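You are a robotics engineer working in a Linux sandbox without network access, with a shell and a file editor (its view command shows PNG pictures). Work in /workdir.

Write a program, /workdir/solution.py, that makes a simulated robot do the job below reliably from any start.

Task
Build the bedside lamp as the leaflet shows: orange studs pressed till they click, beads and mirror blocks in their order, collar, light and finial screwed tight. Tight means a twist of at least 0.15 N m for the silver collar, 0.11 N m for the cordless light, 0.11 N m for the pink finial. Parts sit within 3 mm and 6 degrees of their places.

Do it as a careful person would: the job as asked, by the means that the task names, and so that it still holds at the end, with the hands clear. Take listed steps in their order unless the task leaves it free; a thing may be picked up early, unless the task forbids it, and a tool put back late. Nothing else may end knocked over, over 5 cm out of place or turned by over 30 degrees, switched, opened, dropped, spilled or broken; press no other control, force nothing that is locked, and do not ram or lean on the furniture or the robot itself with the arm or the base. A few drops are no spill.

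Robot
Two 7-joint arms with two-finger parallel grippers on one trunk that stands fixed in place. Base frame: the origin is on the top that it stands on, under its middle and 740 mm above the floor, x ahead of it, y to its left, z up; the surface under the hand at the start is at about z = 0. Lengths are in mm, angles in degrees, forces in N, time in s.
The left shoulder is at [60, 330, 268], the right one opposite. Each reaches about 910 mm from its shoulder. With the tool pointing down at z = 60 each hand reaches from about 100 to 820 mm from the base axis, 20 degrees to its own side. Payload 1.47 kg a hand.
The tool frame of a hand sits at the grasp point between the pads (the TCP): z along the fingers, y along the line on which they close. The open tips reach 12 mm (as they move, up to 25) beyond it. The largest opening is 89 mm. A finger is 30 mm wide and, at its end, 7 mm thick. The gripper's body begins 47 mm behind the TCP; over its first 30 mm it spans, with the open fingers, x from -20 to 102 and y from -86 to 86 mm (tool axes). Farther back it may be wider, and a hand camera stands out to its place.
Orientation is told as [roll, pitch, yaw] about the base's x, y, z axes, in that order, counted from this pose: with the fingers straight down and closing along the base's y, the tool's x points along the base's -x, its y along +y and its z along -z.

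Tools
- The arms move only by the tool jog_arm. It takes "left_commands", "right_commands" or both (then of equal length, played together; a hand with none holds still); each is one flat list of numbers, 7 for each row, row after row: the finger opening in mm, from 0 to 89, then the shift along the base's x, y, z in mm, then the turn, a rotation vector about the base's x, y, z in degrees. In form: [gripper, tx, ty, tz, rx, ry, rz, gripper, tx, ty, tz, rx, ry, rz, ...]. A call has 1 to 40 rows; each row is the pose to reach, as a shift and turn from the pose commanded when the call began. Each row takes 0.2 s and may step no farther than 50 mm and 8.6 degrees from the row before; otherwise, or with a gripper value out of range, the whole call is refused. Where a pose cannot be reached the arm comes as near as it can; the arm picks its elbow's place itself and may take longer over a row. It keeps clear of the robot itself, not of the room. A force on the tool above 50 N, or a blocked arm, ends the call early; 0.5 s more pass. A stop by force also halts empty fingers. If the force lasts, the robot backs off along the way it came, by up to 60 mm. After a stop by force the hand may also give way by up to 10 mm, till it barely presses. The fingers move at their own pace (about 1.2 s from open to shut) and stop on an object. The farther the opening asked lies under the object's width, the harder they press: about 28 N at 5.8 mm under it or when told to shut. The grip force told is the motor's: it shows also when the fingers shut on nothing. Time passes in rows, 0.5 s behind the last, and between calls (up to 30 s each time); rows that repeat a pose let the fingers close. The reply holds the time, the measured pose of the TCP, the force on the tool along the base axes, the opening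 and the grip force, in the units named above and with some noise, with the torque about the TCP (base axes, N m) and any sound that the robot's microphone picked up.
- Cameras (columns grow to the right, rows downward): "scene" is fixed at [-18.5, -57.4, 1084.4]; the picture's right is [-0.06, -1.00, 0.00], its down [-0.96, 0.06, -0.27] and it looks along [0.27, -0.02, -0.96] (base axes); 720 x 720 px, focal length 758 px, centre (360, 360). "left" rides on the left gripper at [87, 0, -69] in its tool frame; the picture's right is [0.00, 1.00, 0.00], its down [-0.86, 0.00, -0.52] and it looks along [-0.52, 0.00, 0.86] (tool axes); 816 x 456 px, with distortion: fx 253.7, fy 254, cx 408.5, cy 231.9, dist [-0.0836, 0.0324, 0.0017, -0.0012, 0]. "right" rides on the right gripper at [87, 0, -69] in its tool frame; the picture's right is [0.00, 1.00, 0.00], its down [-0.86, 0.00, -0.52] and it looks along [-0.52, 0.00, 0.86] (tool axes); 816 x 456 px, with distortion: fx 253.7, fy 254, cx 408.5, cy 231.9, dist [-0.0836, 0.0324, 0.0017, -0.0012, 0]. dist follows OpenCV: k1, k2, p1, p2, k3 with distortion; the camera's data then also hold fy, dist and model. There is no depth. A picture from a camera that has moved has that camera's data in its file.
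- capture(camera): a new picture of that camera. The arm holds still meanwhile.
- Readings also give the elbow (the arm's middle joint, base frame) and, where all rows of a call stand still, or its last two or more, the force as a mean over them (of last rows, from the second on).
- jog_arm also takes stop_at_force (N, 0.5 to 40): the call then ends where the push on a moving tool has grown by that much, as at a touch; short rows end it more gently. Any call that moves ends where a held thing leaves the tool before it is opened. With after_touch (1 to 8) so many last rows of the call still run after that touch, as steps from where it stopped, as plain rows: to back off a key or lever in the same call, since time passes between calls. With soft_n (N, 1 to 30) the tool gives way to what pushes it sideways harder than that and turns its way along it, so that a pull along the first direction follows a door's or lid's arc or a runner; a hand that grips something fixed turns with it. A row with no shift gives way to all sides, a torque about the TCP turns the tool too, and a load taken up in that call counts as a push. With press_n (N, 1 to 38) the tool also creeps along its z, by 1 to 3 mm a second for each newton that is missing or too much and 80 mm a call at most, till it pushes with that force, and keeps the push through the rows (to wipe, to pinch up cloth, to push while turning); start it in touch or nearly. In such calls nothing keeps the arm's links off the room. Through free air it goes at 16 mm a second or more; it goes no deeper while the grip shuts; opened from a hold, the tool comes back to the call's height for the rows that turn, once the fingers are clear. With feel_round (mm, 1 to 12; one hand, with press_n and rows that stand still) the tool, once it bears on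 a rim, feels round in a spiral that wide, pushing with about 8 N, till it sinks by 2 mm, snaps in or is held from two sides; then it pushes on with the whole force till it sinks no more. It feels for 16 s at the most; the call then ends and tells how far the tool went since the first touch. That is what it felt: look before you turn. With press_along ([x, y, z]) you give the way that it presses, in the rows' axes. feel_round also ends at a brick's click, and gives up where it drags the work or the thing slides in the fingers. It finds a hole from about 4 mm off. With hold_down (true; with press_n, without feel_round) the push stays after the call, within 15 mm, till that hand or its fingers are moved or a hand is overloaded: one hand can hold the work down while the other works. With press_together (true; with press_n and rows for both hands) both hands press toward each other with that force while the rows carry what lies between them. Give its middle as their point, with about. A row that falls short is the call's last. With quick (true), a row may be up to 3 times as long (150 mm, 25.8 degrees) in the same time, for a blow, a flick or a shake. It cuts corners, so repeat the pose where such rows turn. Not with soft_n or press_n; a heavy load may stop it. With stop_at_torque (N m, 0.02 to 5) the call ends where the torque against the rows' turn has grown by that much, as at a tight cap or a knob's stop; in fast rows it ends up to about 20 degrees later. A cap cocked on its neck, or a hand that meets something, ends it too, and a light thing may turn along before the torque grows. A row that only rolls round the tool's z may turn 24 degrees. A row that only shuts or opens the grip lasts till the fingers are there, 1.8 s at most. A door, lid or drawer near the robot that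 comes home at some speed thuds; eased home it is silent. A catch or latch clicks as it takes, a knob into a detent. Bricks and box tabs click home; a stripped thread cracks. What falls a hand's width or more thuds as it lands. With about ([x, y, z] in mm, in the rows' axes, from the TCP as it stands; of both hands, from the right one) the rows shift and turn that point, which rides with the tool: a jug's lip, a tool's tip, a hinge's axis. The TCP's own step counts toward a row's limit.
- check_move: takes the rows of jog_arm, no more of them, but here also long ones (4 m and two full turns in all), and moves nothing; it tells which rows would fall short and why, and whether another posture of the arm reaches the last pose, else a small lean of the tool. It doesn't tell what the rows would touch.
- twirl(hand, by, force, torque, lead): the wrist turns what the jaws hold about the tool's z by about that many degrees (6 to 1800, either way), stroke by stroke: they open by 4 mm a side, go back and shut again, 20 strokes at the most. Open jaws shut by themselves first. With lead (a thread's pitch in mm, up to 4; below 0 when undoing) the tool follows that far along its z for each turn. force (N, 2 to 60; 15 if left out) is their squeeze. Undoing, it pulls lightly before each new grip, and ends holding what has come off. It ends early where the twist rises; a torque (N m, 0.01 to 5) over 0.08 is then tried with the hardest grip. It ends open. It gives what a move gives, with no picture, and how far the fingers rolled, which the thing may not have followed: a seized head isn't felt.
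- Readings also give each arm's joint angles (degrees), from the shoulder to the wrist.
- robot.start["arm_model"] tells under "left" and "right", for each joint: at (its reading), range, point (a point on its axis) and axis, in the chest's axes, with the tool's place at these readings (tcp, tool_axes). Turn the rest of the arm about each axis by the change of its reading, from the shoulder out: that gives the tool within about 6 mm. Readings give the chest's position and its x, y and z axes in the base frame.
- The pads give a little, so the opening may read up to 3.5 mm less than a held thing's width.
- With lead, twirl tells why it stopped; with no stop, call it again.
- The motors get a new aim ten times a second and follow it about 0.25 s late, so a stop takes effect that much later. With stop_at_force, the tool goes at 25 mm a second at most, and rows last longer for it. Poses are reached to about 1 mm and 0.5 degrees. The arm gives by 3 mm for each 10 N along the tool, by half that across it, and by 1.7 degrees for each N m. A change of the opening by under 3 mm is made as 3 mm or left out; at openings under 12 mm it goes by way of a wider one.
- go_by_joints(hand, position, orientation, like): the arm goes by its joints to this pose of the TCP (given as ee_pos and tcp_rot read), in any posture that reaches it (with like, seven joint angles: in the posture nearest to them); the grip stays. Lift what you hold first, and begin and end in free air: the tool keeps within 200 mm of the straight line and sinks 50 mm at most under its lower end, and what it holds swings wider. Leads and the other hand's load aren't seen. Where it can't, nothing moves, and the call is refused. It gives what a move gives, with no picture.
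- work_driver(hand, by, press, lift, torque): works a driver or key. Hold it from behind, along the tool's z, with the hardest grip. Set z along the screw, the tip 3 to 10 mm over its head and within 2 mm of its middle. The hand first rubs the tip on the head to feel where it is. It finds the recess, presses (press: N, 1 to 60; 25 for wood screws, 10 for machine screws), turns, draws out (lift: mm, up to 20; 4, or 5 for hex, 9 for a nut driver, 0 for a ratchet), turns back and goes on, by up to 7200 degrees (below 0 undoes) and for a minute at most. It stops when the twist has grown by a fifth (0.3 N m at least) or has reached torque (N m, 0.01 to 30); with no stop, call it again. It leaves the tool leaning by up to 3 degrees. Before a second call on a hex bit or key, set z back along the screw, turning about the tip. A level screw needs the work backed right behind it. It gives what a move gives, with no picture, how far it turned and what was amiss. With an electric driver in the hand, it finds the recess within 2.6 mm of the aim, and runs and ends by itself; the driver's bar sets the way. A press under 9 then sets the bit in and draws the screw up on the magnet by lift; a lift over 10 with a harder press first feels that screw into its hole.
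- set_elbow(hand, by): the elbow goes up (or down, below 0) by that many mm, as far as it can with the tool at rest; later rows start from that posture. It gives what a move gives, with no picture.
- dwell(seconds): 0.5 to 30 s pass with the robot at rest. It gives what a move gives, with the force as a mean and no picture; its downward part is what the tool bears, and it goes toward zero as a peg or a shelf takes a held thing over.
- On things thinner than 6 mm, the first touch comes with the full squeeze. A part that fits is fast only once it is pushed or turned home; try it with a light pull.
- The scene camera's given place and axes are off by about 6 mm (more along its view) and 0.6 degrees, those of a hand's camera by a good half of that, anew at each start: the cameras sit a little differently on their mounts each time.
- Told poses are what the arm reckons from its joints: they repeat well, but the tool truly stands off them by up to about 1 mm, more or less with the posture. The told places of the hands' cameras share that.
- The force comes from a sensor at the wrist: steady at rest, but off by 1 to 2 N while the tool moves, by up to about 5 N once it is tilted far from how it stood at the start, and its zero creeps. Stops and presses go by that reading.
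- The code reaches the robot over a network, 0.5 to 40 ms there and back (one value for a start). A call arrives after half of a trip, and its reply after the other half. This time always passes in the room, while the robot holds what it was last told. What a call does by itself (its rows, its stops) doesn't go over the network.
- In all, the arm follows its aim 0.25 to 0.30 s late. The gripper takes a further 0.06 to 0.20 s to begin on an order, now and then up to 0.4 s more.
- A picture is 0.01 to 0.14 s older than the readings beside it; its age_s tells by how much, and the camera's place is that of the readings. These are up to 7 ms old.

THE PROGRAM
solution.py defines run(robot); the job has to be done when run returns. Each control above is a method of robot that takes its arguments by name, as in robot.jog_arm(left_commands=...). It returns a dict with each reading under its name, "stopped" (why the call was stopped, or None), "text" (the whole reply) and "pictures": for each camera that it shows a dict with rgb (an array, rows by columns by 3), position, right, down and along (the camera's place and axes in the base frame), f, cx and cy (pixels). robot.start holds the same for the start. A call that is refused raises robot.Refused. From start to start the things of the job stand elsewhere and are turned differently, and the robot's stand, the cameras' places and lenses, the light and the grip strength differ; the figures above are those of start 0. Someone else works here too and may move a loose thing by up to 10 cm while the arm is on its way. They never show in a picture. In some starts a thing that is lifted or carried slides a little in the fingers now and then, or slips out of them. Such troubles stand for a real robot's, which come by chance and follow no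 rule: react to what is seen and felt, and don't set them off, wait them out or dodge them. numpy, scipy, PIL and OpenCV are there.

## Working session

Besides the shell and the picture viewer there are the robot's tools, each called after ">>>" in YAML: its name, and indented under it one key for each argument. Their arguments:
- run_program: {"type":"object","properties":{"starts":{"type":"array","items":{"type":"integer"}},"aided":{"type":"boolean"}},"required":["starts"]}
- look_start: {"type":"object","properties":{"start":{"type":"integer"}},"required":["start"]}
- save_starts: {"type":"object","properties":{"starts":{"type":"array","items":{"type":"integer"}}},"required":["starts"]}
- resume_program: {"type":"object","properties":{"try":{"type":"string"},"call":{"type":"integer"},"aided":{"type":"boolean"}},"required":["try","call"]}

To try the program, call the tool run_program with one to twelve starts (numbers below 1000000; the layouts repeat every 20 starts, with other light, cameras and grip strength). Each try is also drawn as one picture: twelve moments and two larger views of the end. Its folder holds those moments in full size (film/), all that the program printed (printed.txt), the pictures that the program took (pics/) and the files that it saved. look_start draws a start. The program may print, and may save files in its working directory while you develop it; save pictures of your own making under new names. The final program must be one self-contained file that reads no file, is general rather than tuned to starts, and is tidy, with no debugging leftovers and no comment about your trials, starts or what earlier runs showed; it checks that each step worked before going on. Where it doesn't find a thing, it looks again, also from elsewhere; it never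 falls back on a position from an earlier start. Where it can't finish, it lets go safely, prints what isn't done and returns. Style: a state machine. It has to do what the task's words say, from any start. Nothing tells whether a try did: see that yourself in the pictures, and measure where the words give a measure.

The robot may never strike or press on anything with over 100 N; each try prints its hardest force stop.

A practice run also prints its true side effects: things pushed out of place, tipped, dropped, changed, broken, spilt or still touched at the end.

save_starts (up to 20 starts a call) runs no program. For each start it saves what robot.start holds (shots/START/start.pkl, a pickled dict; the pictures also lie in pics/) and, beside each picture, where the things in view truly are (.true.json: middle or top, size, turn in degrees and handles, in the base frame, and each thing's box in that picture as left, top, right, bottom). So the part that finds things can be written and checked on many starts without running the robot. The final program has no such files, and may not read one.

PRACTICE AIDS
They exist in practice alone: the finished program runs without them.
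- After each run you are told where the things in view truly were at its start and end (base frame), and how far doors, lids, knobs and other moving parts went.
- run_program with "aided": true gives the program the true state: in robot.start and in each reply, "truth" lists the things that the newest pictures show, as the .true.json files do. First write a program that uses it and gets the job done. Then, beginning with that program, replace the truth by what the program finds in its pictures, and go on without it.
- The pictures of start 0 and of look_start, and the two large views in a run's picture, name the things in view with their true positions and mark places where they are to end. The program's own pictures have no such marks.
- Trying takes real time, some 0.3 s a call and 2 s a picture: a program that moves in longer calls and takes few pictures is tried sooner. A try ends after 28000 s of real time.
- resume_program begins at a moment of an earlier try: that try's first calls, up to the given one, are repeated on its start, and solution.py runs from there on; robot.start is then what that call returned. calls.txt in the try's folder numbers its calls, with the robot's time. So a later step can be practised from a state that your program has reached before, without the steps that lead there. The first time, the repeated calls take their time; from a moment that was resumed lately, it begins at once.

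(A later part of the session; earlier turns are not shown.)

```bash
cd /workdir; cat src/h_builder.py
```

```text
# ----------------------------------------------------------------------------- the job

OVERVIEW = ((290, 400, 340, 180, 16), (290, 130, 340, 180, 16), (230, 130, 340, 180, -10), (330, 400, 340, 180, -15),
            (350, 60, 240, 180, 0), (350, 60, 330, 90, 0), (350, 60, 330, 270, 0), (350, 60, 240, 20, 0),
            (350, 0, 400, 180, 0))
MOST_SETBACKS, MOST_STATES = 14, 160     # in one step of the leaflet
FEELING_PUSH, STUD_PUSH, HARDEST_PUSH = 8, 30, 40
FEELING_REACH = 80     # after which a call that feels its way down ends by itself
TROUBLES = (Setback, ArithmeticError, AttributeError, LookupError, TypeError, ValueError, cv2.error)
MOST_SQUARING = 13     # by which shutting the fingers can turn a block
MOST_SPINS = 4         # times that a bead is taken off again for the block under it


class LampBuilder:
    """The state machine: each state does one thing, checks it and returns the next state."""

    def __init__(self, robot):
        self.room = Room()
        self.arms = left, right = [Arm(robot, side, self.room) for side in ("left", "right")]
        left.other, right.other = right, left
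        self.room.columns = left.chain.column + right.chain.column
        self.arm = left
        self.part = None         # the part that is being worked on
        self.spins = 0           # how often a block has been found askew under its bead
        self.begin_step()

    def begin_step(self):
        self.setbacks = self.states = 0
        self.room.begin_step()
        self.home = False        # sound or touch have told that the step's part is home
        self.searched = False    # it did not show in its place and has been looked for round the lamp
        self.thread_left = 0.0   # how far it has yet to be screwed
        self.undoing = False     # it has to come off again, for the block under it stands askew

    @property
    def step(self):
        return self.room.step

    def run(self):
        state = self.survey
        while state:
            note('STATE', state.__name__, len(self.room.built), 'sb', self.setbacks, 't', round(time.time() - T0), round(self.arm.reply['time']))  # DEV
            self.states += 1
            for arm in self.arms:
                arm.variety = min(self.setbacks, 4)
            try:
                state = state()
            except TROUBLES as setback:
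                isinstance(setback, Setback) or note('CRASH', traceback.format_exc())  # DEV
                self.report(setback)
                state = self.recover
            if state and (self.setbacks > MOST_SETBACKS or self.states > MOST_STATES):
                state = self.give_up()

    def report(self, setback):
        print(f"Step {len(self.room.built) + 1}: {setback}.")
        note('SETBACK', setback)  # DEV
        self.setbacks += 1
        self.room.may_lean = self.setbacks < 7

    def enter(self, approaches):
        """Takes an arm to the start of the first approach that the robot confirms."""
        refused = []
        for approach in approaches:
            if not any(map(approach.is_like, refused)):
                self.arm = approach.arm.other
                self.arm.park()
                self.arm = approach.arm
                if self.arm.reaches(approach):
                    return approach
                refused.append(approach)
                if len(refused) > 8:
                    break
        raise Setback("no arm can get there")

    # Finding things

    def free_arms(self):
        return [arm for arm in self.arms if not arm.load]

    def look_from(self, approaches):
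        approach = self.enter(approaches)
        self.arm.opening = FULL_OPEN
        self.arm.move(approach.position, approach.frame)
        if self.arm.width < FULL_OPEN - 1.5:
            self.arm.set_opening(FULL_OPEN)
        return self.arm.look()

    def look_at(self, point, distance, earlier, subject=None):
        """A picture of a point, from another side than the earlier ones."""
        arms, solids = self.free_arms(), self.room.solids(subject)
        nearest = max(arms, key=lambda arm: arm.sign * point[1] + 60 * (arm is self.arm))
        return self.look_from(chain(viewpoints([nearest], point, distance, earlier, solids, subject),
                                    viewpoints(arms, point, distance + 70, earlier, solids, subject)))

    def overview(self):
        """Pictures of the whole mat and what lies round it."""
        views, aside = [], 25 * heading(100 * self.setbacks) * (self.setbacks > 0)
        turns = np.array([0, -20, 20, -40, 40, -60, 60])
        for arm, (x, y, z, yaw, lean) in product(self.free_arms(), OVERVIEW):
            position = np.array([x, arm.sign * y, max(z, self.room.top() + 60)]) + aside
            frames = np.array([hand_frame(arm.sign * yaw + turned, lean) for turned in turns])
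            approaches = list(cheapest([arm], np.tile(position, (len(turns), 1)), frames, np.abs(turns) / 4,
                                       [(FULL_OPEN, 0, 0)], self.room.solids()))
            if approaches:
                views.append(self.look_from(approaches))
        return views

    def at_hand(self):
        """The parts that lie loose or are held."""
        return self.room.loose + [arm.load for arm in self.arms if arm.load]

    def missing(self):
        room = self.room
        needed = Counter([step.kind for step in LEAFLET[len(room.built):]] + [room.lamp] * (room.base is None))
        needed.subtract(part.kind for part in self.at_hand())
        return list(needed.elements())

    def find_missing(self, views, around=None):
        for large in (True, False):
            self.room.search([kind for kind in self.missing() if kind.large == large], views, around)

    def lose(self, part):
        """Forgets a part that is not where it seemed to be; it is looked for near by and everywhere in turn."""
        self.room.loose.remove(part)
        self.room.phantoms.append(part)
        self.room.last_seen = part.centre if len(self.room.phantoms) % 2 else None
        raise Setback(f"the {part.kind.name} is not where it was")

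    def survey(self):
        """Finds the mat, the base and every part, and calibrates the cameras on them and on the fingers."""
        room, mounts = self.room, [arm.mount for arm in self.arms]
        views = self.overview()
        fingers = [(view.fingers, [view], FIXED) for view in views]
        adjust(fingers, (24, 16, 10, 6, 3), mounts)
        room.measure_mat(views)
        marks = [resting(kind, spot, room.floor(spot)) for kind in (STUD, PINK_BEAD, BLUE_BEAD)
                 for spot in room.spots(kind, views)[:4]]
        adjust(fingers + [(mark, room.best_views(mark.centre, views, most=30), SLIDING) for mark in marks],
               (12, 10, 8, 6, 4, 3), mounts)
        room.measure_mat(views)
        self.find_missing(views)
        adjust(fingers + [(part, room.best_views(part.centre, views, most=30), SLIDING)
                          for part in room.parts() if part.tilt < 1], (3, 2, 2, 2), mounts)
        note('mounts', *[m.error.round(1) for m in mounts], 'mat', room.mat.centre - room.mat.half, room.mat.centre + room.mat.half, 'missing', [k.name for k in self.missing()])  # DEV
        for part in room.parts(): audit('survey', part, views)  # DEV
        if room.base is None or len(self.missing()) > 4:
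            room.base, room.loose = None, []
            raise Setback("the kit does not show")
        return self.choose

    def search(self):
        """Looks for what is missing: first round where it was, then everywhere."""
        room, kind, known = self.room, self.step.kind, list(self.room.loose)
        around, room.last_seen = room.last_seen, None
        if around is None:
            views = self.overview()
        else:
            views = []
            for _ in range(3):
                views.append(self.look_at(around * [1, 1, 0] + UP * MAT_TOP, 340 if kind.large else 230, views))
            room.forget_moved(views, around)
        self.find_missing(views, around)
        for part in room.loose: part in known or audit('found', part, views)  # DEV
        strays = [part for part in room.loose if part.kind is kind and part not in known]
        if room.unchecked and strays and kind not in self.missing():
            self.part = strays[0]
            return self.examine
        if around is None and (room.base is None or self.lacks_part()):
            room.phantoms, room.unchecked = [], room.unchecked or room.base is not None
            raise Setback(f"the {kind.name if room.base else 'lamp'} is nowhere to be seen")
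        return self.choose

    def lacks_part(self):
        return all(part.kind is not self.step.kind for part in self.at_hand())

    def choose(self):
        """Decides what to do next for the leaflet's step."""
        room = self.room
        if len(room.built) == len(LEAFLET):
            return self.finish
        if room.base and room.unchecked:
            return self.check
        if room.last_seen is not None or room.base is None or self.lacks_part():
            return self.search
        for arm in self.arms:
            if arm.load:
                self.arm = arm
                return self.carry if self.is_ready(arm.load) and self.setbacks % 3 < 2 else self.set_down
        if self.undoing:
            return self.step_back
        parts = [part for part in room.loose if part.kind is self.step.kind]
        if self.step.kind is SHADE:
            overhung = [part for part in room.loose if part.kind is FINIAL and apart(part.foot, room.base.foot) < 140]
            parts = overhung or parts
        if self.part not in parts or self.setbacks % 4 == 3:
            self.part = min(parts, key=lambda part: (part is self.part, apart(part.centre, self.arm.position)))
        return self.examine

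    def examine(self):
        """Looks at the part from close by, from side after side, till it is sure how it lies."""
        part, views = self.part, []
        point = part.at(part.kind.grip) if part.kind is SHADE else part.centre
        for distance in (130, 100, 100, 100):
            views.append(self.look_at(point, distance, views, part))
            if len(views) > 1:
                best, *others = self.room.locate(part.kind, part.centre, views)
                audit('examine', best, views, [(round(p.tilt), round(p.evidence)) for p in [best] + others[:4]])  # DEV
                sure = best.score > SURE_SCORE - 0.015 * self.setbacks
                expected = best.is_same(part) and angle_between(best.axis, part.axis) < 10
                if best.score < LEAST_SCORE or not (sure or expected) or best.centre[0] > self.room.rail:
                    self.lose(part)
                rivals = [other for other in others if angle_between(other.axis, best.axis) > 20]
                if sure and all(rival.evidence < 0.7 * best.evidence for rival in rivals):
                    break
        part.foot, part.frame, part.score = best.foot, best.frame, best.score
        self.room.unchecked = False
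        return self.pick

    # Handling loose parts

    def is_ready(self, load):
        return load.kind is self.step.kind and not self.undoing and can_fit(load, self.room)

    def hover(self, approaches):
        """Brings the opened fingers to right before a part."""
        approach = self.enter(approaches)
        self.arm.opening = approach.opening
        self.arm.move(approach.position + approach.way_out * 45, approach.frame)
        return approach

    def close_on(self, part, position, frame):
        """Goes the last stretch, shuts the fingers and tells whether they hold the part."""
        arm, opening = self.arm, self.arm.opening
        arm.move(position, frame, stop_at_force=10)
        arm.set_opening(0)
        if abs(arm.width - part.kind.width) > 4.5:
            arm.set_opening(opening)
            return False
        arm.load = part.seen_from(arm.position, arm.frame)
        arm.load.foot[1] -= arm.load.at(part.kind.grip)[1]
        return True

    def sight_load(self, view):
        """The load as the picture shows it, shifted across its axis."""
        arm = self.arm
        part = arm.held
        adjust([(part, [view], np.c_[part.frame.T[:2] * 2, np.zeros((2, 3))])], (6, 4, 3, 2, 2))
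        rate(part, [view])
        in_hand(arm, view, part)  # DEV
        return part.seen_from(arm.position, arm.frame)

    def pick(self):
        """Takes the part up after a last look; if it is hemmed in, its nearest neighbour comes first."""
        room, part = self.room, self.part
        approaches = grips(self.arms, part)
        best = next(approaches, None)
        if best is None:
            near = [other for other in room.loose if other is not part and apart(other.centre, part.centre) < 150]
            if not near:
                self.lose(part)
            self.part = min(near, key=lambda other: apart(other.centre, part.centre) - other.kind.radius)
            return self.examine
        approach = self.hover(chain([best], approaches))
        note('   grip', part.seen_from(approach.position, approach.frame).at(part.kind.grip).round(1), (part.axis @ approach.frame).round(2), 'opening', approach.opening, 'cost', round(approach.cost, 1))  # DEV
        arm, view, before = self.arm, self.arm.look(), part.foot
        adjust([(slide(part, [view], 4.0), [view], SLIDING[:2])], (3, 2, 2))
        audit('hover', rate(part, [view]), [view], (part.foot - before).round(1))  # DEV
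        if rate(part, [view]).score < LEAST_SCORE * 0.8:
            self.lose(part)
        room.last_seen = part.centre
        if not self.close_on(part, approach.position + part.foot - before, approach.frame):
            raise Setback(f"the fingers did not close on the {part.kind.name}")
        room.loose.remove(part)
        room.last_seen, self.home, self.searched, self.thread_left = None, False, False, part.kind.travel
        straight = part.tilt < 8 or not part.kind.large      # a tipped shade sits crooked in the fingers
        if straight and self.is_ready(arm.load):
            arm.load = self.sight_load(arm.look())
        arm.rise()
        return self.carry if straight and self.is_ready(arm.load) else self.set_down

    def set_down(self):
        """Puts the load on a free spot of the mat, to be looked at and taken anew."""
        arm = self.arm
        approach = self.enter(set_downs(arm))
        arm.move(approach.position + UP * 25, approach.frame)
        self.sight_load(arm.look())  # DEV
        arm.jog(approach.position - UP * 1.5, approach.frame, pace=3.0, stop_at_force=4)
        if not arm.is_at(approach.position, approach.frame, 18.0):
            raise Setback("the way down to the mat is blocked")
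        self.part = landed(arm.release())
        note('   set down', self.part.centre.round(), 'tilt', round(self.part.tilt))  # DEV
        self.room.loose.append(self.part)
        arm.rise()
        return self.choose

    # Fitting a part to the lamp

    def sight_lamp(self, view):
        """Brings the lamp's place up to date, by its base or, under the shade, by its top part."""
        room, whole = self.room, self.step.kind not in (SHADE, FINIAL)
        mark = room.on_base(Part(room.lamp, np.zeros(3), np.eye(3)) if whole else room.built[-1])
        before, fits = mark.foot, []
        for angle in (0, 8, -8, 16, -16) if whole else (0,):
            if all(fit.score < SURE_SCORE for fit in fits):
                fits.append(slide(Part(mark.kind, before, turn(UP * angle) @ mark.frame), [view], 6.0))
                adjust([(fits[-1], [view], SLIDING)], (3, 2, 2))
                rate(fits[-1], [view])
        mark = max(fits, key=lambda fit: fit.score)
        audit('lamp', mark, [view], (mark.foot - before).round(1), len(fits))  # DEV
        if mark.score < LEAST_SCORE + 0.03 * (mark is not fits[0]):
            return False
        room.base.foot = room.base.foot + mark.foot - before
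        if whole:
            room.base.frame = mark.frame
        return True

    def lose_lamp(self):
        self.arm.rise()
        self.room.base, self.room.last_seen = None, self.room.base.foot
        raise Setback("the lamp is not where it was")

    def over_place(self, height):
        """Where the TCP is when the load's foot stands this high over its place."""
        return self.room.place.at(height) - self.arm.frame @ self.arm.load.foot

    def height_left(self):
        return (self.arm.position - self.over_place(0))[2]

    def carry(self):
        """Brings the load right over its pin or post, watching both."""
        arm, step = self.arm, self.step
        approach = self.enter(fittings(arm))
        last, sighted = step.lead_in + 8, False
        for height in (last + 22, last) if self.height_left() > last + 40 else (last,):
            view = arm.look()
            seen = self.sight_load(view)
            if (np.linalg.norm(seen.foot - arm.load.foot) > 2.5 + self.setbacks / 4
                    or seen.score < 0.45 * arm.load.score and self.setbacks < 2):
                self.report(f"the {step.kind.name} has slid in the fingers")
                return self.set_down
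            if step.kind is not SHADE:
                view.cover(arm.held.points())
            sighted |= self.sight_lamp(view)
            if not sighted:
                self.lose_lamp()
            arm.move(self.over_place(height), approach.frame, stop_at_force=8)
        return self.set_stud if step.kind is STUD else self.start_thread if step.kind.twist else self.slide_on

    def set_stud(self):
        """Feels the stud onto its pin and presses as hard as the grip allows."""
        arm = self.arm
        self.room.clicks = 0
        arm.feel_down(STUD_PUSH, 3)
        note('    left %.1f off %.1f' % (self.height_left(), apart(arm.position, self.over_place(0))))  # DEV
        if not self.room.clicks and (self.height_left() > 4.5 or apart(arm.position, self.over_place(0)) > 5):
            raise Setback("the stud did not find its pin")
        return self.let_go

    def press_stud(self):
        """Presses on a stud that has not clicked, with the shut fingers."""
        frames, over_stud = [hand_frame(yaw) for yaw in range(0, 360, 15)], self.room.place.at(STUD.height + 2)
        approach = self.enter(from_above(self.arms, over_stud, UP * tip_reach(0.0), frames, 0.0))
        arm, touch = self.arm, approach.position - UP * 2
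        arm.set_opening(0)
        arm.move(touch + UP * 14, approach.frame)
        arm.jog(touch - UP * 4, pace=1.5, stop_at_force=4)
        note('    touch %.1f' % (arm.position - touch)[2])  # DEV
        if not arm.stopped:
            self.room.unchecked = False
            raise Setback("the stud is not on its pin")
        arm.press_for_click(HARDEST_PUSH)
        arm.rise(8)
        arm.set_opening(STUD.width + SPREAD)
        if not self.room.clicks:
            self.report("the stud did not click")
        return self.check

    def slide_on(self):
        """Feels the load onto the post, and lowers it as far as the hand can follow."""
        arm, step = self.arm, self.step
        lowest = 0 if self.room.lean else max(MAT_TOP + POST_TOP - POST_IN_HAND - self.over_place(0)[2], 0)
        for _ in range(5):
            arm.jog(arm.position + UP * (lowest - self.height_left()), pace=1.5, stop_at_force=4)
            touch = self.height_left()
            note('    left %.1f lowest %.1f' % (self.height_left(), lowest))  # DEV
            if touch < lowest + 4:
                break
            if self.room.lies_on_block and touch < FEELING_REACH:     # so that no feeling reaches and spins it
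                arm.move(arm.position + UP * (FEELING_REACH + 4.5 - touch))
            arm.feel_down(FEELING_PUSH, 4)
            if self.height_left() > max(touch - 3, step.lead_in - 8) or apart(arm.position, self.over_place(0)) > 7:
                raise Setback(f"the {step.kind.name} did not slide on")
        self.home = not step.kind.square or self.height_left() < 4
        return self.let_go

    def start_thread(self):
        """Sets the load on its thread; once that has caught, the load stands low and resists a pull."""
        arm, kind = self.arm, self.step.kind
        arm.jog(self.over_place(0), pace=1.2, stop_at_force=5)
        note('    left %.1f' % self.height_left())  # DEV
        if self.height_left() > kind.travel + 0.9:
            arm.feel_down(FEELING_PUSH, 3)
            note('    left %.1f' % self.height_left())  # DEV
            if self.height_left() > kind.travel + 0.9 and not arm.is_held_back():
                raise Setback(f"the {kind.name} did not find its thread")
        return self.screw

    def screw(self):
        """Turns the part down its thread till the twist has risen to what holds it tight."""
        arm, kind, seat = self.arm, self.step.kind, self.over_place(0)[2]
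        arm.relax()
        self.room.unchecked, arm.load, arm.opening = True, None, kind.width + SPREAD
        height = arm.position[2]
        for _ in range(5):
            lead = kind.pitch if height > seat else 0.0
            arm.call("twirl", hand=arm.side, by=720, force=25, torque=kind.twist, lead=lead)
            note('    rolled', arm.reply.get('fingers rolled'), arm.reply.get('strokes'))  # DEV
            advance = kind.pitch * arm.rolled / 360
            self.thread_left, height = self.thread_left - advance, max(height - advance, seat)
            if "torque asked" in (arm.stopped or ""):
                self.home, self.thread_left = self.thread_left < 0.7, 0.0
            if arm.stopped:
                break
            if abs(height - arm.position[2]) > 1.5:
                arm.nudge(UP * (height - arm.position[2]), stop_at_force=5)
        if not self.home:
            self.report(f"the {kind.name} may not be tight yet")
        arm.set_opening(kind.width + SPREAD)
        return self.check

    def let_go(self):
        self.room.unchecked = True
        self.part = self.arm.release()
        return self.check

    def check(self):
        """Looks, from up to three sides, whether the step's part sits in its place."""
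        room, kind, arm = self.room, self.step.kind, self.arm
        views, sighted, part = [], False, None
        while len(views) < 3 and not part:
            if views or room.lean or apart(arm.position, room.place.foot) > 30:
                views.append(self.look_at(room.place.at(kind.height * 0.8), 90, views, room.place))
            else:
                arm.rise(50 if kind is STUD else np.inf)
                views.append(arm.look())
            sighted = sighted or self.sight_lamp(views[-1])
            part = room.locate_fitted(views)
        if not (part or sighted):
            self.lose_lamp()
        if not part and (kind.large or not self.searched):
            self.searched, room.last_seen, room.unchecked = True, room.place.foot, not kind.large
            self.report(f"the {kind.name} does not show in its place")
            return self.search
        released, self.part = self.part, part or room.place
        askew = kind.square and (abs(self.askew(released)) > 2.5 or abs(self.askew(self.part)) > 10)
        if askew and self.home and self.setbacks < 10:
            self.home = False
            self.report(f"the {kind.name} stands askew")
        if not (room.clicks if kind is STUD else self.home):
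            return self.press_stud if kind is STUD and self.setbacks % 3 < 2 else self.take_hold
        if room.lies_on_block and self.is_block_spun(views[-1:]):
            self.report(f"the block under the {kind.name} stands askew")
            self.undoing, self.spins = True, self.spins + 1
            if self.spins <= MOST_SPINS:
                return self.take_hold
        room.built.append(Part(kind, self.step.place, room.base.frame.T @ self.part.frame))
        self.begin_step()
        return self.choose

    def askew(self, block):
        return wrap(block.yaw - self.room.base.yaw, 90)

    def is_block_spun(self, views):
        """Looks, from up to three sides, whether the block under the step's part stands askew."""
        while True:
            block = self.room.locate_covered(views)
            spun = abs(self.askew(block)) > 4.5
            if not spun or len(views) == 3:
                return spun
            views.append(self.look_at(block.centre, 60, views))

    def take_hold(self):
        """Grips the part where it should sit: to feel, square or take it off, or to try its snap or thread."""
        room, kind = self.room, self.step.kind
        correction = np.clip(self.askew(self.part), -MOST_SQUARING, MOST_SQUARING) * kind.square
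        place = Part(kind, room.place.at(kind.travel), turn(-UP * correction) @ self.part.frame)
        any_grip = not (kind is STUD or kind.twist or self.undoing)
        approach = self.hover(grip for grip in grips(self.arms, place) if any_grip
                              or grip.way_out[2] > 0.99 and can_fit(place.seen_from(grip.position, grip.frame), room))
        if not self.close_on(place, approach.position, approach.frame):
            room.unchecked = False
            raise Setback(f"the {kind.name} is not on the lamp")
        if kind.twist:
            return self.screw
        if kind is STUD:
            room.clicks = 1      # if it holds and does not pop, it has clicked unheard
            return self.let_go if self.arm.is_held_back() and room.clicks else self.set_stud
        self.home = True
        return self.take_off if self.undoing else self.let_go

    def take_off(self):
        """Draws the held bead off the post."""
        self.room.unchecked = False
        self.arm.move(self.arm.position + UP * (self.step.lead_in + 8), pace=4.0, stop_at_force=10)
        return self.set_down

    def step_back(self):
        """Goes back to the step of the block that has been laid bare."""
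        self.part = self.room.on_base(self.room.built.pop())
        self.begin_step()
        self.room.unchecked = True
        return self.check

    # Setbacks and the end

    def sits_on_lamp(self):
        """Whether the load is on its pin, post or thread, where the hand must not pull at it."""
        arm, step = self.arm, self.step
        if self.room.base is None or arm.load.kind is not step.kind or apart(arm.position, self.over_place(0)) >= 6:
            return False
        sunk = step.lead_in - self.height_left()
        return sunk > 6 or sunk > -4 and arm.is_held_back()

    def recover(self):
        """Gets the hand free and up, and starts over on the step."""
        room, arm = self.room, self.arm
        if arm.load and self.sits_on_lamp():
            return self.let_go
        if room.base and room.last_seen is not None and apart(room.last_seen, room.place.foot) < 12:
            room.unchecked = True
        arm.stand()
        arm.rise()
        return self.choose if room.base or room.loose or room.built or arm.load else self.survey

    def finish(self):
        for self.arm in self.arms:
            self.arm.park()
        print("The lamp is built." + " Not done: squaring a mirror block." * (self.spins > MOST_SPINS))

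    def give_up(self):
        """Lets go of what is held, takes the hands away and tells what is left to do."""
        for self.arm in self.arms:
            with suppress(*TROUBLES):
                if self.arm.load and self.sits_on_lamp():
                    self.let_go()
                elif self.arm.load:
                    self.set_down()
            with suppress(*TROUBLES):
                self.arm.park()
        left = [step.kind.name for step in LEAFLET[len(self.room.built):]]
        print("Not done:", ", ".join(left or ["taking the hands clear"]) + ".")


def run(robot):
    LampBuilder(robot).run()
    dump()  # DEV
```

```bash
cd /workdir; cat src/e_room.py; cat src/c_kit.py
```

```text
# ----------------------------------------------------------------------------- the room

LEAST_SCORE, SURE_SCORE = 0.25, 0.36
CELL = 3.0           # of the grid on which the table is searched
DEBUG = []  # DEV


def resting(kind, spot, floor, tilt=0.0, angle=0.0):
    """A part on a floor with its middle over a spot, turned or tipped towards some angle."""
    axis = UP * np.cos(np.radians(tilt)) + heading(angle) * np.sin(np.radians(tilt))
    part = Part(kind, np.zeros(3), upright_frame(axis, angle))
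    part.foot = (spot - part.centre) * [1, 1, 0] + UP * (floor - part.bottom)
    return part


class Room:
    """What has been seen so far: the mat, the lamp as far as it is built, and the loose parts."""

    def __init__(self):
        self.mat = Solid.box((120, -600, -10), (470, 600, MAT_TOP))
        self.columns = []
        self.base = None
        self.loose = []
        self.built = []          # in the axes of the base, so that they move with it
        self.begin_step()

    def begin_step(self):
        self.unchecked = False   # the step's part may be on the lamp, but that is not confirmed
        self.clicks = 0          # heard of the step's stud, less the pops with which it came off again
        self.last_seen = None    # where something went missing
        self.phantoms = []       # what seemed a part from afar and was none from close by
        self.may_lean = True     # the hand has not yet failed at the step's lean

    @property
    def step(self):
        return LEAFLET[len(self.built)]

    @property
    def place(self):
        """The step's part as it is to end."""
        return self.on_base(self.step.part)

    @property
    def lean(self):
        """Of the hand that fits the step's part."""
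        return self.step.lean * self.may_lean

    @property
    def lies_on_block(self):
        """Whether the step's part is to rest on a mirror block."""
        return bool(self.built) and self.built[-1].kind is BLOCK

    @property
    def rail(self):
        """How far ahead the mat ends, at the rail before the leaflet."""
        return self.mat.centre[0] + self.mat.half[0]

    @property
    def lamp(self):
        """The shape by which the lamp is found now."""
        return LAMPS[len(self.stack())]

    def on_base(self, part):
        return part.moved(self.base.foot, self.base.frame)

    def stack(self):
        """All that is or may be on the base, in its axes."""
        return self.built + ([self.step.part] if self.unchecked else [])

    def floor(self, point):
        """Height of what lies under a point: the table, the mat or the base's plate."""
        below = point * [1, 1, 0]
        height = MAT_TOP * (self.mat.distance(below) < 0)
        if self.base:
            height = height + PLATE_TOP * (self.base.solids()[0].distance(below + UP * (MAT_TOP + 5)) < 0)
        return height

    def top(self):
        """Height that a hand and its load have to pass over."""
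        lamp = MAT_TOP + max([POST_TOP] + [part.at(part.kind.height)[2] for part in self.stack()])
        return max([lamp] + [part.points()[:, 2].max() for part in self.loose if part.kind is SHADE])

    def furniture(self):
        rail, lean = self.rail, turn([0, 36, 0])
        leaflet = Solid(np.array([rail + 14, self.mat.centre[1], 0]) + lean @ [20, 0, 165],
                        np.array([20, 250, 175]), lean)
        return [Solid.box((-400, -900, -100), (900, 900, 0)), self.mat, leaflet,
                Solid.box((rail, -700, 0), (rail + 12, 700, 26)), Solid.box((rail + 215, -900, 0), (1200, 900, 1500))]

    def parts(self):
        return self.loose + ([self.base, *map(self.on_base, self.stack())] if self.base else [])

    def solids(self, without=None):
        parts = [part for part in self.parts() if not part.is_same(without)]
        return self.furniture() + [solid for part in parts for solid in part.solids()]

    def measure_mat(self, views):
        """Finds the mat's edges, where its grey meets the wood."""
        def span(xs, ys, axis):
            points = lattice(xs, ys, [MAT_TOP]).reshape(len(xs), -1, 3)
            woody = seen_from_above(views, points, lambda colours, _: colours[..., 0] > 1.3 * colours[..., 2] + 0.02)
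            steps, wood = (xs, ys)[axis], np.median(woody, axis=1 - axis) > 0.5
            middle = len(steps) // 2
            if not (wood[:middle].any() and wood[middle:].any()):
                raise Setback("the mat's edges do not show")
            return steps[:middle][wood[:middle]].max() - 1, steps[middle:][wood[middle:]].min() + 1

        near, far = span(np.arange(60.0, 600), np.arange(-300.0, 300, 10), 0)
        right, left = span(np.arange(near + 20, far - 20, 8), np.arange(-680.0, 680), 1)
        self.mat = Solid.box((near, right, -10), (far, left, MAT_TOP))

    def best_views(self, point, views, most=5):
        """The nearest views in which nothing stands before a point."""
        solids = STAND + self.columns + [solid for part in self.parts()
                                         if np.linalg.norm(part.centre - point) > 15 for solid in part.solids()]
        views = [view for view in views if view.shows(point)
                 and clearance(solids, np.linspace(point, view.position, 50)[2:], enough=1.0) > 0]
        return sorted(views, key=lambda view: np.linalg.norm(view.position - point))[:most]

    def locate(self, kind, spot, views):
        """The poses near a spot in which the part can rest, the one that fits the views best first."""
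        span = 4.0 if kind.large else 12.0
        floors = set(self.floor(spot + lattice([-1, 1], [-1, 1], [0]) * (kind.radius + 2)))
        poses = []
        for tilt in (0, *kind.tilts):
            angles = np.arange(0, kind.period or 1, 6) if tilt % 180 == 0 else np.arange(0, 360, 20)
            guesses = [slide(resting(kind, spot, floor, tilt, angle), views, span)
                       for floor, angle in product(floors, angles)]
            for guess in ranked(guesses)[:3]:
                adjust([(guess, views, TUMBLING if tilt % 90 else SETTLING)], (3, 3, 2, 2, 2))
                sunk = min(np.array(list(floors)) - guess.bottom, key=abs)
                rate(guess, views)
                guess.evidence *= 1.0 if tilt == 0 else 0.9 if len(floors) > 1 or tilt > 45 else 0.65
                guess.evidence *= np.exp(-(sunk / 7) ** 2)
                guess.foot = guess.foot + UP * sunk * (tilt % 90 == 0)
                if tilt % 90 == 0 or guess.tilt > 12:
                    poses.append(guess)
        if self.may_have_fallen(kind) and ranked(poses)[0].score < 0.55:
            poses += self.locate_fallen(kind, spot, views)
        return ranked(poses)

    def may_have_fallen(self, kind):
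        """Whether this is the shade and the hand may have lost it."""
        return kind is SHADE and self.step.kind is SHADE and self.base is not None

    def locate_fallen(self, kind, spot, views):
        """Poses near a spot in which the shade hangs on the light, leans on something or lies on its side."""
        hangs, guesses, poses = apart(spot, self.base.foot) < 50, [], []
        coarse, medium = ([view.shrunk(by) for view in views] for by in (6, 2))
        for tilt, angle in product((12, 28, 44, 60) if hangs else (12, 28, 90), range(0, 360, 15)):
            guess = resting(kind, spot, MAT_TOP, tilt, angle)
            guess.foot[2] += self.place.centre[2] - guess.centre[2] - 0.4 * tilt if hangs else 0
            guesses.append(slide(guess, coarse, 24.0))
        guesses = ranked(guesses)[:20]
        for guess in guesses:
            adjust([(guess, coarse, TUMBLING * 3)], (3, 3, 3, 2, 2, 2))
        for guess in ranked(rate(guess, coarse) for guess in guesses)[:8]:
            adjust([(guess, medium, TUMBLING)], (4, 3, 2))
            spun = [Part(kind, guess.foot, guess.frame @ turn(UP * angle)) for angle in range(0, kind.period, 6)]
            poses.append(ranked(rate(part, medium) for part in spun)[0])
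            adjust([(poses[-1], views, TUMBLING)], (4, 3, 2, 2))
        return [part for part in poses if rate(part, views).score > LEAST_SCORE + 0.05]

    def locate_fitted(self, views):
        """The step's part if it shows in its place, else None."""
        place = self.place
        guesses = [rate(Part(place.kind, place.at(height), turn(UP * angle) @ place.frame), views)
                   for angle in range(0, place.kind.period or 1, 5) for height in (0, 2, 4.5, place.kind.travel)]
        part = ranked(guesses)[0]
        adjust([(part, views, SETTLING[2:])], (3, 2, 2, 2))
        audit('check', rate(part, views), views, 'high %.1f askew %.1f' % (part.foot[2] - place.foot[2], wrap(part.yaw - place.yaw, 90)))  # DEV
        high = part.foot[2] - place.foot[2]
        return part if rate(part, views).score > LEAST_SCORE and -4 < high < 4 + place.kind.travel else None

    def locate_covered(self, views):
        """The block that lies under the step's part."""
        block = self.on_base(self.built[-1])
        for view in views:
            view.cover(self.place.points())
        turned = [Part(FRAMED_BLOCK, block.foot, turn(UP * angle) @ block.frame) for angle in range(0, 90, 5)]
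        guesses = ranked(rate(guess, views) for guess in turned)[:3]
        for guess in guesses:
            adjust([(guess, views, SWIVELLING)], (3, 2, 2, 2))
        audit('covered', ranked(rate(guess, views) for guess in guesses)[0], views, 'askew %.1f' % wrap(ranked(guesses)[0].yaw - self.base.yaw, 90))  # DEV
        return ranked(rate(guess, views) for guess in guesses)[0]

    def forget_moved(self, views, around):
        """Drops the loose parts near a point that the views do not show where they were."""
        for part in [part for part in self.loose if apart(part.centre, around) < 160]:
            near = self.best_views(part.centre, views)
            if len(near) > 1 and rate(slide(part, near, 2.0), near).score < 0.6 * LEAST_SCORE:
                audit('forgot', part, near)  # DEV
                self.loose.remove(part)

    def spots(self, kind, views, by_rim=False):
        """Free places where a kind's colour or its rim shows, the likeliest first."""
        def measure(colours, shown):
            like = likeness(colours, kind.colour)
            return like * standing_out(colours, shown, floor > 0) if kind.colour == "pale" else like

        low, high = self.mat.centre - self.mat.half, self.mat.centre + self.mat.half
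        xs = np.arange(low[0] - 230, high[0] + 15, CELL)
        points = lattice(xs, np.arange(low[1] - 110, high[1] + 110, CELL), [0]).reshape(len(xs), -1, 3)
        floor, size, height = self.floor(points), kind.radius / CELL, kind.blocks[0][2]
        if by_rim:
            points[..., 2] = MAT_TOP + height - 1
            evidence = rim_fit(seen_from_above(views, points, edginess), size, kind.square)
        else:
            points[..., 2] = floor + min(height * 0.7, kind.radius * 1.4)
            like = seen_from_above(views, points, measure)
            evidence = cv2.GaussianBlur(like, (0, 0), size * 0.5) - 0.6 * cv2.GaussianBlur(like, (0, 0), size * 1.6)
        peaks = (evidence == cv2.dilate(evidence, np.ones((9, 9)))) & (evidence > 0.06)
        peaks[:2] = peaks[:, :2] = peaks[:, -2:] = False
        return [spot for spot in points[peaks][np.argsort(-evidence[peaks])] if self.is_vacant(spot, 0)]

    def is_vacant(self, spot, radius):
        """Whether a thing of this radius can lie at a spot."""
        taken = STAND[:1] + self.columns + [part.solids()[-1 if part is self.base else 0] for part in self.parts()
                                            if part is self.base or part.foot[2] < 60]
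        return spot[0] < self.rail and clearance(taken, np.linspace(spot * [1, 1, 0], spot, 4)) > radius

    def search(self, kinds, views, around=None):
        """Adds to the room as many parts of these kinds as show in the views."""
        wanted, found = list(kinds), []
        for kind in dict.fromkeys(kinds):
            likely = [self.spots(kind, views, kind.large)]
            if self.may_have_fallen(kind):
                likely += [self.spots(kind, views), [self.place.centre]]
            close = ([spot for spot in spots if around is None or apart(spot, around) < 200] for spots in likely)
            for spot in chain(*(spots[:wanted.count(kind) + (2 if kind.large else 12)] for spots in close)):
                near = self.best_views(spot, views)
                if len(near) > 1:
                    found.append(self.locate(kind, spot, near)[0])
                    found[-1].score -= 0.1 * sum(map(found[-1].is_same, self.phantoms))
        for part in sorted(found, key=lambda part: (part.kind.colour not in TINTS, -part.score)):
            possible = self.may_have_fallen(part.kind) or self.is_vacant(part.centre, 0.4 * part.kind.radius)
            if part.kind in wanted and part.score > LEAST_SCORE and possible:
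                wanted.remove(part.kind)
                if part.kind is self.lamp:
                    self.base = part
                else:
                    self.loose.append(part)
            elif DEBUG: DEBUG.append(part)  # DEV


# ----------------------------------------------------------------------------- the kit

PLAIN, BRIGHT, DARK = np.zeros(3), np.array([1.0, 0, 0]), np.array([-1.0, 0, 0])
TINTS = {"orange": [0, 1, 0], "blue": [0, -1, 0], "pink": [0, 0, 1]}


def edge(point, along, one, other, crease=True, weight=1.0, tint=PLAIN):
    """A sample of an edge: its middle, the stretch it stands for and the normals of its two faces.

    An edge that is no crease shows only as part of the outline. The tint tells how the part differs
    there from what lies behind it.
    """
    return np.array([point, along, one, other, [crease, weight, 0], tint], float)


def turned_edges(profile, sides=36, sharp=50.0, weight=1.0, tint=PLAIN):
    """Edge samples of a turned or square piece, given as (radius, height) from its foot up."""
    profile = np.array(profile, float)
    slopes = unit(np.diff(profile, axis=0))
    outward = np.c_[slopes[:, 1], -slopes[:, 0]]
    half = 180.0 / sides
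    corner = 1 / np.cos(np.radians(half)) if sides == 4 else 1.0
    rows = []

    def add(a, b, *looks):
        count = int(np.ceil(np.linalg.norm(b - a) / 4))
        rows.extend(edge(a + (b - a) * (i + 0.5) / count, (b - a) / count, *looks) for i in range(count))

    for angle in np.arange(sides) * 2 * half:
        left, right = ([heading(angle + side) * r * corner + UP * z for r, z in profile] for side in (-half, half))
        faces, following = ([heading(angle + side) * r + UP * z for r, z in outward] for side in (0, 2 * half))
        for i in range(len(profile)):
            below, above = faces[max(i - 1, 0)], faces[min(i, len(faces) - 1)]
            if below is above and abs(below[2]) == 1 and profile[i, 0] < 5:
                add(*(left[i], right[i])[::int(below[2])], below, above, True, 2 * weight, BRIGHT)
            else:
                crease = below is above or angle_between(below, above) > sharp
                add(left[i], right[i], below, above, crease, weight, tint)
            if i and profile[i, 1] > profile[i - 1, 1]:
                add(right[i - 1], right[i], below, following[i - 1], False, weight, tint)
    return np.array(rows)


def moved_edges(edges, position, frame=np.eye(3)):
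    edges = np.concatenate([edges[:, :4] @ frame.T, edges[:, 4:]], 1)
    edges[:, 0] += position
    return edges


def dot_edges(middle, radius, weight):
    """The rim of a small bright face that looks up."""
    stretch = radius * np.pi / 6
    return np.array([edge(middle + heading(angle) * radius, heading(angle - 90) * stretch, UP, UP, True, weight, BRIGHT)
                     for angle in range(0, 360, 30)])


def spoke_edges(inner, outer, height, width):
    return np.array([edge(heading(angle) * r + heading(angle + 90) * side + UP * height, heading(angle) * 4, UP, UP)
                     for angle, r, side in product((0, 120, 240), np.arange(inner, outer, 4), (-width / 2, width / 2))])


def mirror_edges(half, inner):
    """Where the mirror on each side of a cube meets its pale frame."""
    x, y, z = np.eye(3)
    rim = np.array([edge(x * half + y * along - z * inner, y * inner / 3, x, x, tint=BRIGHT)
                    for along in np.linspace(-inner, inner, 13)[1::2]])
    return np.vstack([moved_edges(rim, UP * half, turn(z * side) @ turn(x * angle))
                      for side, angle in product(range(0, 360, 90), repeat=2)])


def finger_edges():
    """The outline of the fully open fingers as their camera sees it, in the tool frame."""
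    x, y, z = np.eye(3)
    lines = (((14, 52.5, -2), (14, 52.5, 9), x, y), ((14, 53.5, -22), (14, 53.5, -10), x, y),
             ((14, 47.5, 11.35), (14, 51.5, 11.35), x, z), ((-10, 44.4, 10.2), (9, 44.4, 10.2), -y, z),
             ((-14.4, 44.4, -12), (-14.4, 44.4, 6), -y, -x))
    one = np.array([edge(point, np.subtract(b, a) / 4, face, other, tint=DARK)
                    for a, b, face, other in lines for point in np.linspace(a, b, 4)])
    return np.vstack([one, moved_edges(one, 0, np.diag([1, -1, 1]))])


@dataclass(eq=False)
class Kind:
    """Shape and look of a part; heights count from its foot along its axis."""
    name: str
    colour: str
    blocks: tuple            # (radius, from, to) of the solids that wrap it
    edges: np.ndarray
    period: int = 0          # turn about its axis after which it looks the same; 0 if round
    tilts: tuple = ()        # tilts at which it can come to rest, other than upright
    wobble: float = 5.0      # tilt from which it still falls back on its foot
    grip: float = 0.0        # height that goes between the pads
    depth: float = 0.0       # how far the finger tips reach beyond that
    width: float = 0.0       # the opening that it is held with
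    twist: float = 0.0       # N m to which it is screwed, somewhat over the least that is asked
    pitch: float = 1.25      # of its thread
    travel: float = 0.0      # from where the thread catches to the seat

    def __post_init__(self):
        self.radius, self.height = self.blocks[0][0], self.blocks[-1][2]
        self.square, self.large = self.period in (90, 360), self.radius > 30


def bead(colour, look):
    profile = ((4, 0), (12.5, 0), (16.5, 2.5), (16.5, 10.5), (12.5, 13), (4, 13))
    edges = turned_edges(profile, sharp=90, tint=TINTS.get(look, PLAIN))
    return Kind(colour + " bead", look, ((16.5, 0, 13),), edges,
                tilts=(28, 90), wobble=40, grip=6.5, depth=4.5, width=31.5)


FINGERS = Kind("fingers", "black", ((0, 0, 0),), finger_edges())
MAT_TOP = 10.0
PLATE_TOP, POST_TOP, POST_RADIUS = 22.0, 167.0, 4.0
PINS = np.array([[36.0, 36, 0], [-36, 36, 0], [-36, -36, 0], [36, -36, 0]])
STUD = Kind("orange stud", "orange", ((9, 0, 18),),
            turned_edges(((2.7, 0), (8.6, 0), (8.6, 12.8), (3.8, 18), (0, 18)), sharp=80, tint=TINTS["orange"]),
            tilts=(90, 180), wobble=28, grip=8, depth=4.5, width=17.3)
BLACK_BEAD, PINK_BEAD, BLUE_BEAD = bead("black", "dark"), bead("pink", "pink"), bead("blue", "blue")
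BLOCK = Kind("mirror block", "pale", ((14, 0, 28),),
             turned_edges(((4.3, 0.7), (13.8, 0.7), (13.8, 27.3), (4.3, 27.3)), 4),
             period=90, tilts=(25, 90), wobble=25, grip=20, depth=17.5, width=27.9)
FRAMED_BLOCK = Kind(BLOCK.name, "pale", BLOCK.blocks, np.vstack([BLOCK.edges, mirror_edges(14, 11.8)]), period=90)
COLLAR = Kind("silver collar", "pale", ((14.5, 0, 16), (4, 16, 24)), np.vstack(
    [turned_edges(((4, 0), (14.4, 0), (14.4, 15.5), (0, 15.5))), turned_edges(((3.2, 19), (3.2, 24), (0, 24)), 12)]),
    tilts=(28, 90, 146), wobble=36, grip=8, depth=5, width=27.5, twist=0.21, travel=3.7)
LIGHT = Kind("cordless light", "pale", ((21, 0, 54), (3, 54, 73)), np.vstack(
    [turned_edges(((4, 0), (21, 0), (21, 12))), turned_edges(((21, 12), (21, 53), (0, 53))),
     turned_edges(((2.5, 57), (2.5, 72), (0, 72)), 12)]),
    tilts=(90,), grip=40, depth=10, width=39.5, twist=0.16, travel=3.7)
SHADE = Kind("lamp shade", "white", ((62.5, 0, 74), (12.5, 74, 82)), np.vstack(
    [turned_edges(((62.4, 0), (62.4, 74), (0, 74)), 48), turned_edges(((12.5, 82), (3, 82)), 24),
     spoke_edges(18, 58, 72.3, 3.7)]), period=120, grip=79.5, depth=4.5, width=24.0)
FINIAL = Kind("pink finial", "pink", ((12, 0, 22),),
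              turned_edges(((3, 0), (12, 0), (12, 15.5), (4, 22), (0, 22)), sharp=80, tint=TINTS["pink"]),
              tilts=(90, 180), wobble=30, grip=9.5, depth=5, width=23.0, twist=0.16, pitch=1.0, travel=5.9)


@dataclass(eq=False)
class Part:
    """A part with the place of its foot's middle and its axes."""
    kind: Kind
    foot: np.ndarray
    frame: np.ndarray
    score: float = 0.0
    evidence: float = 0.0

    @property
    def axis(self):
        return self.frame[:, 2]

    @property
    def tilt(self):
        return angle_between(UP, self.axis)

    @property
    def yaw(self):
        return bearing(self.frame[:, 0])

    @property
    def centre(self):
        """Middle of its body."""
        return self.at(self.kind.blocks[0][2] / 2)

    @property
    def bottom(self):
        """Height of its lowest point."""
        return self.points()[:, 2].min() if self.tilt > 1 else self.foot[2]

    def at(self, height):
        return self.foot + self.axis * height

    def is_same(self, other):
        return other is not None and other.kind is self.kind and np.linalg.norm(other.foot - self.foot) < 10

    def moved(self, position, frame):
        """The same part as seen from outside a frame that stands at this pose."""
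        return Part(self.kind, frame @ self.foot + position, frame @ self.frame, self.score)

    def seen_from(self, position, frame):
        return self.moved(-position @ frame, frame.T)

    def points(self):
        return placed(self.kind.edges[::3, 0], self.foot, self.frame)

    def solids(self):
        return [Solid(self.at((low + high) / 2), np.array([r, r, (high - low) / 2]), self.frame, not self.kind.square)
                for r, low, high in self.kind.blocks]


@dataclass(eq=False)
class Step:
    """One step of the leaflet."""
    kind: Kind
    place: np.ndarray        # of the part's foot, in the axes of the lamp's base
    lead_in: float           # how far over that place it meets its pin or post
    lean: float = 0.0        # of the hand, so that the post passes it and no block is spun by a fall

    @property
    def part(self):
        return Part(self.kind, self.place, np.eye(3))


STACK = ((BLACK_BEAD, 22, 0), (BLOCK, 35, 35), (PINK_BEAD, 63, 35), (BLOCK, 76, 35),
         (BLUE_BEAD, 104, 0), (BLOCK, 117, 0), (BLACK_BEAD, 145, 0))
LEAFLET = ([Step(STUD, pin + UP * PLATE_TOP, 8.5) for pin in PINS]
           + [Step(kind, UP * height, POST_TOP - height, lean) for kind, height, lean in STACK]
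           + [Step(COLLAR, UP * 158, 9), Step(LIGHT, UP * 174.6, 7.5),
              Step(SHADE, UP * 158.6, 17), Step(FINIAL, UP * 240.6, 7)])


def lamp_shape(steps):
    """The lamp after so many steps, by the marks that show best: its plate, studs, bare pins and bare post."""
    edges = [turned_edges(((50, 20), (0, 20)), 4, weight=0.6)]
    edges += [moved_edges(STUD.edges, step.place) for step in LEAFLET[:steps] if step.kind is STUD]
    edges += [dot_edges(pin + UP * 30.5, 2.4, 4) for pin in PINS[steps:]]
    if steps < len(PINS) + len(STACK):
        edges.append(turned_edges(((4, 140), (4, 166), (0, 166)), 12, sharp=100))
    return Kind("lamp base", "dark", ((50, 0, PLATE_TOP), (4, PLATE_TOP, POST_TOP)), np.vstack(edges),
                period=360 if 0 < steps < len(PINS) else 90)


LAMPS = [lamp_shape(steps) for steps in range(len(LEAFLET) + 1)]
```

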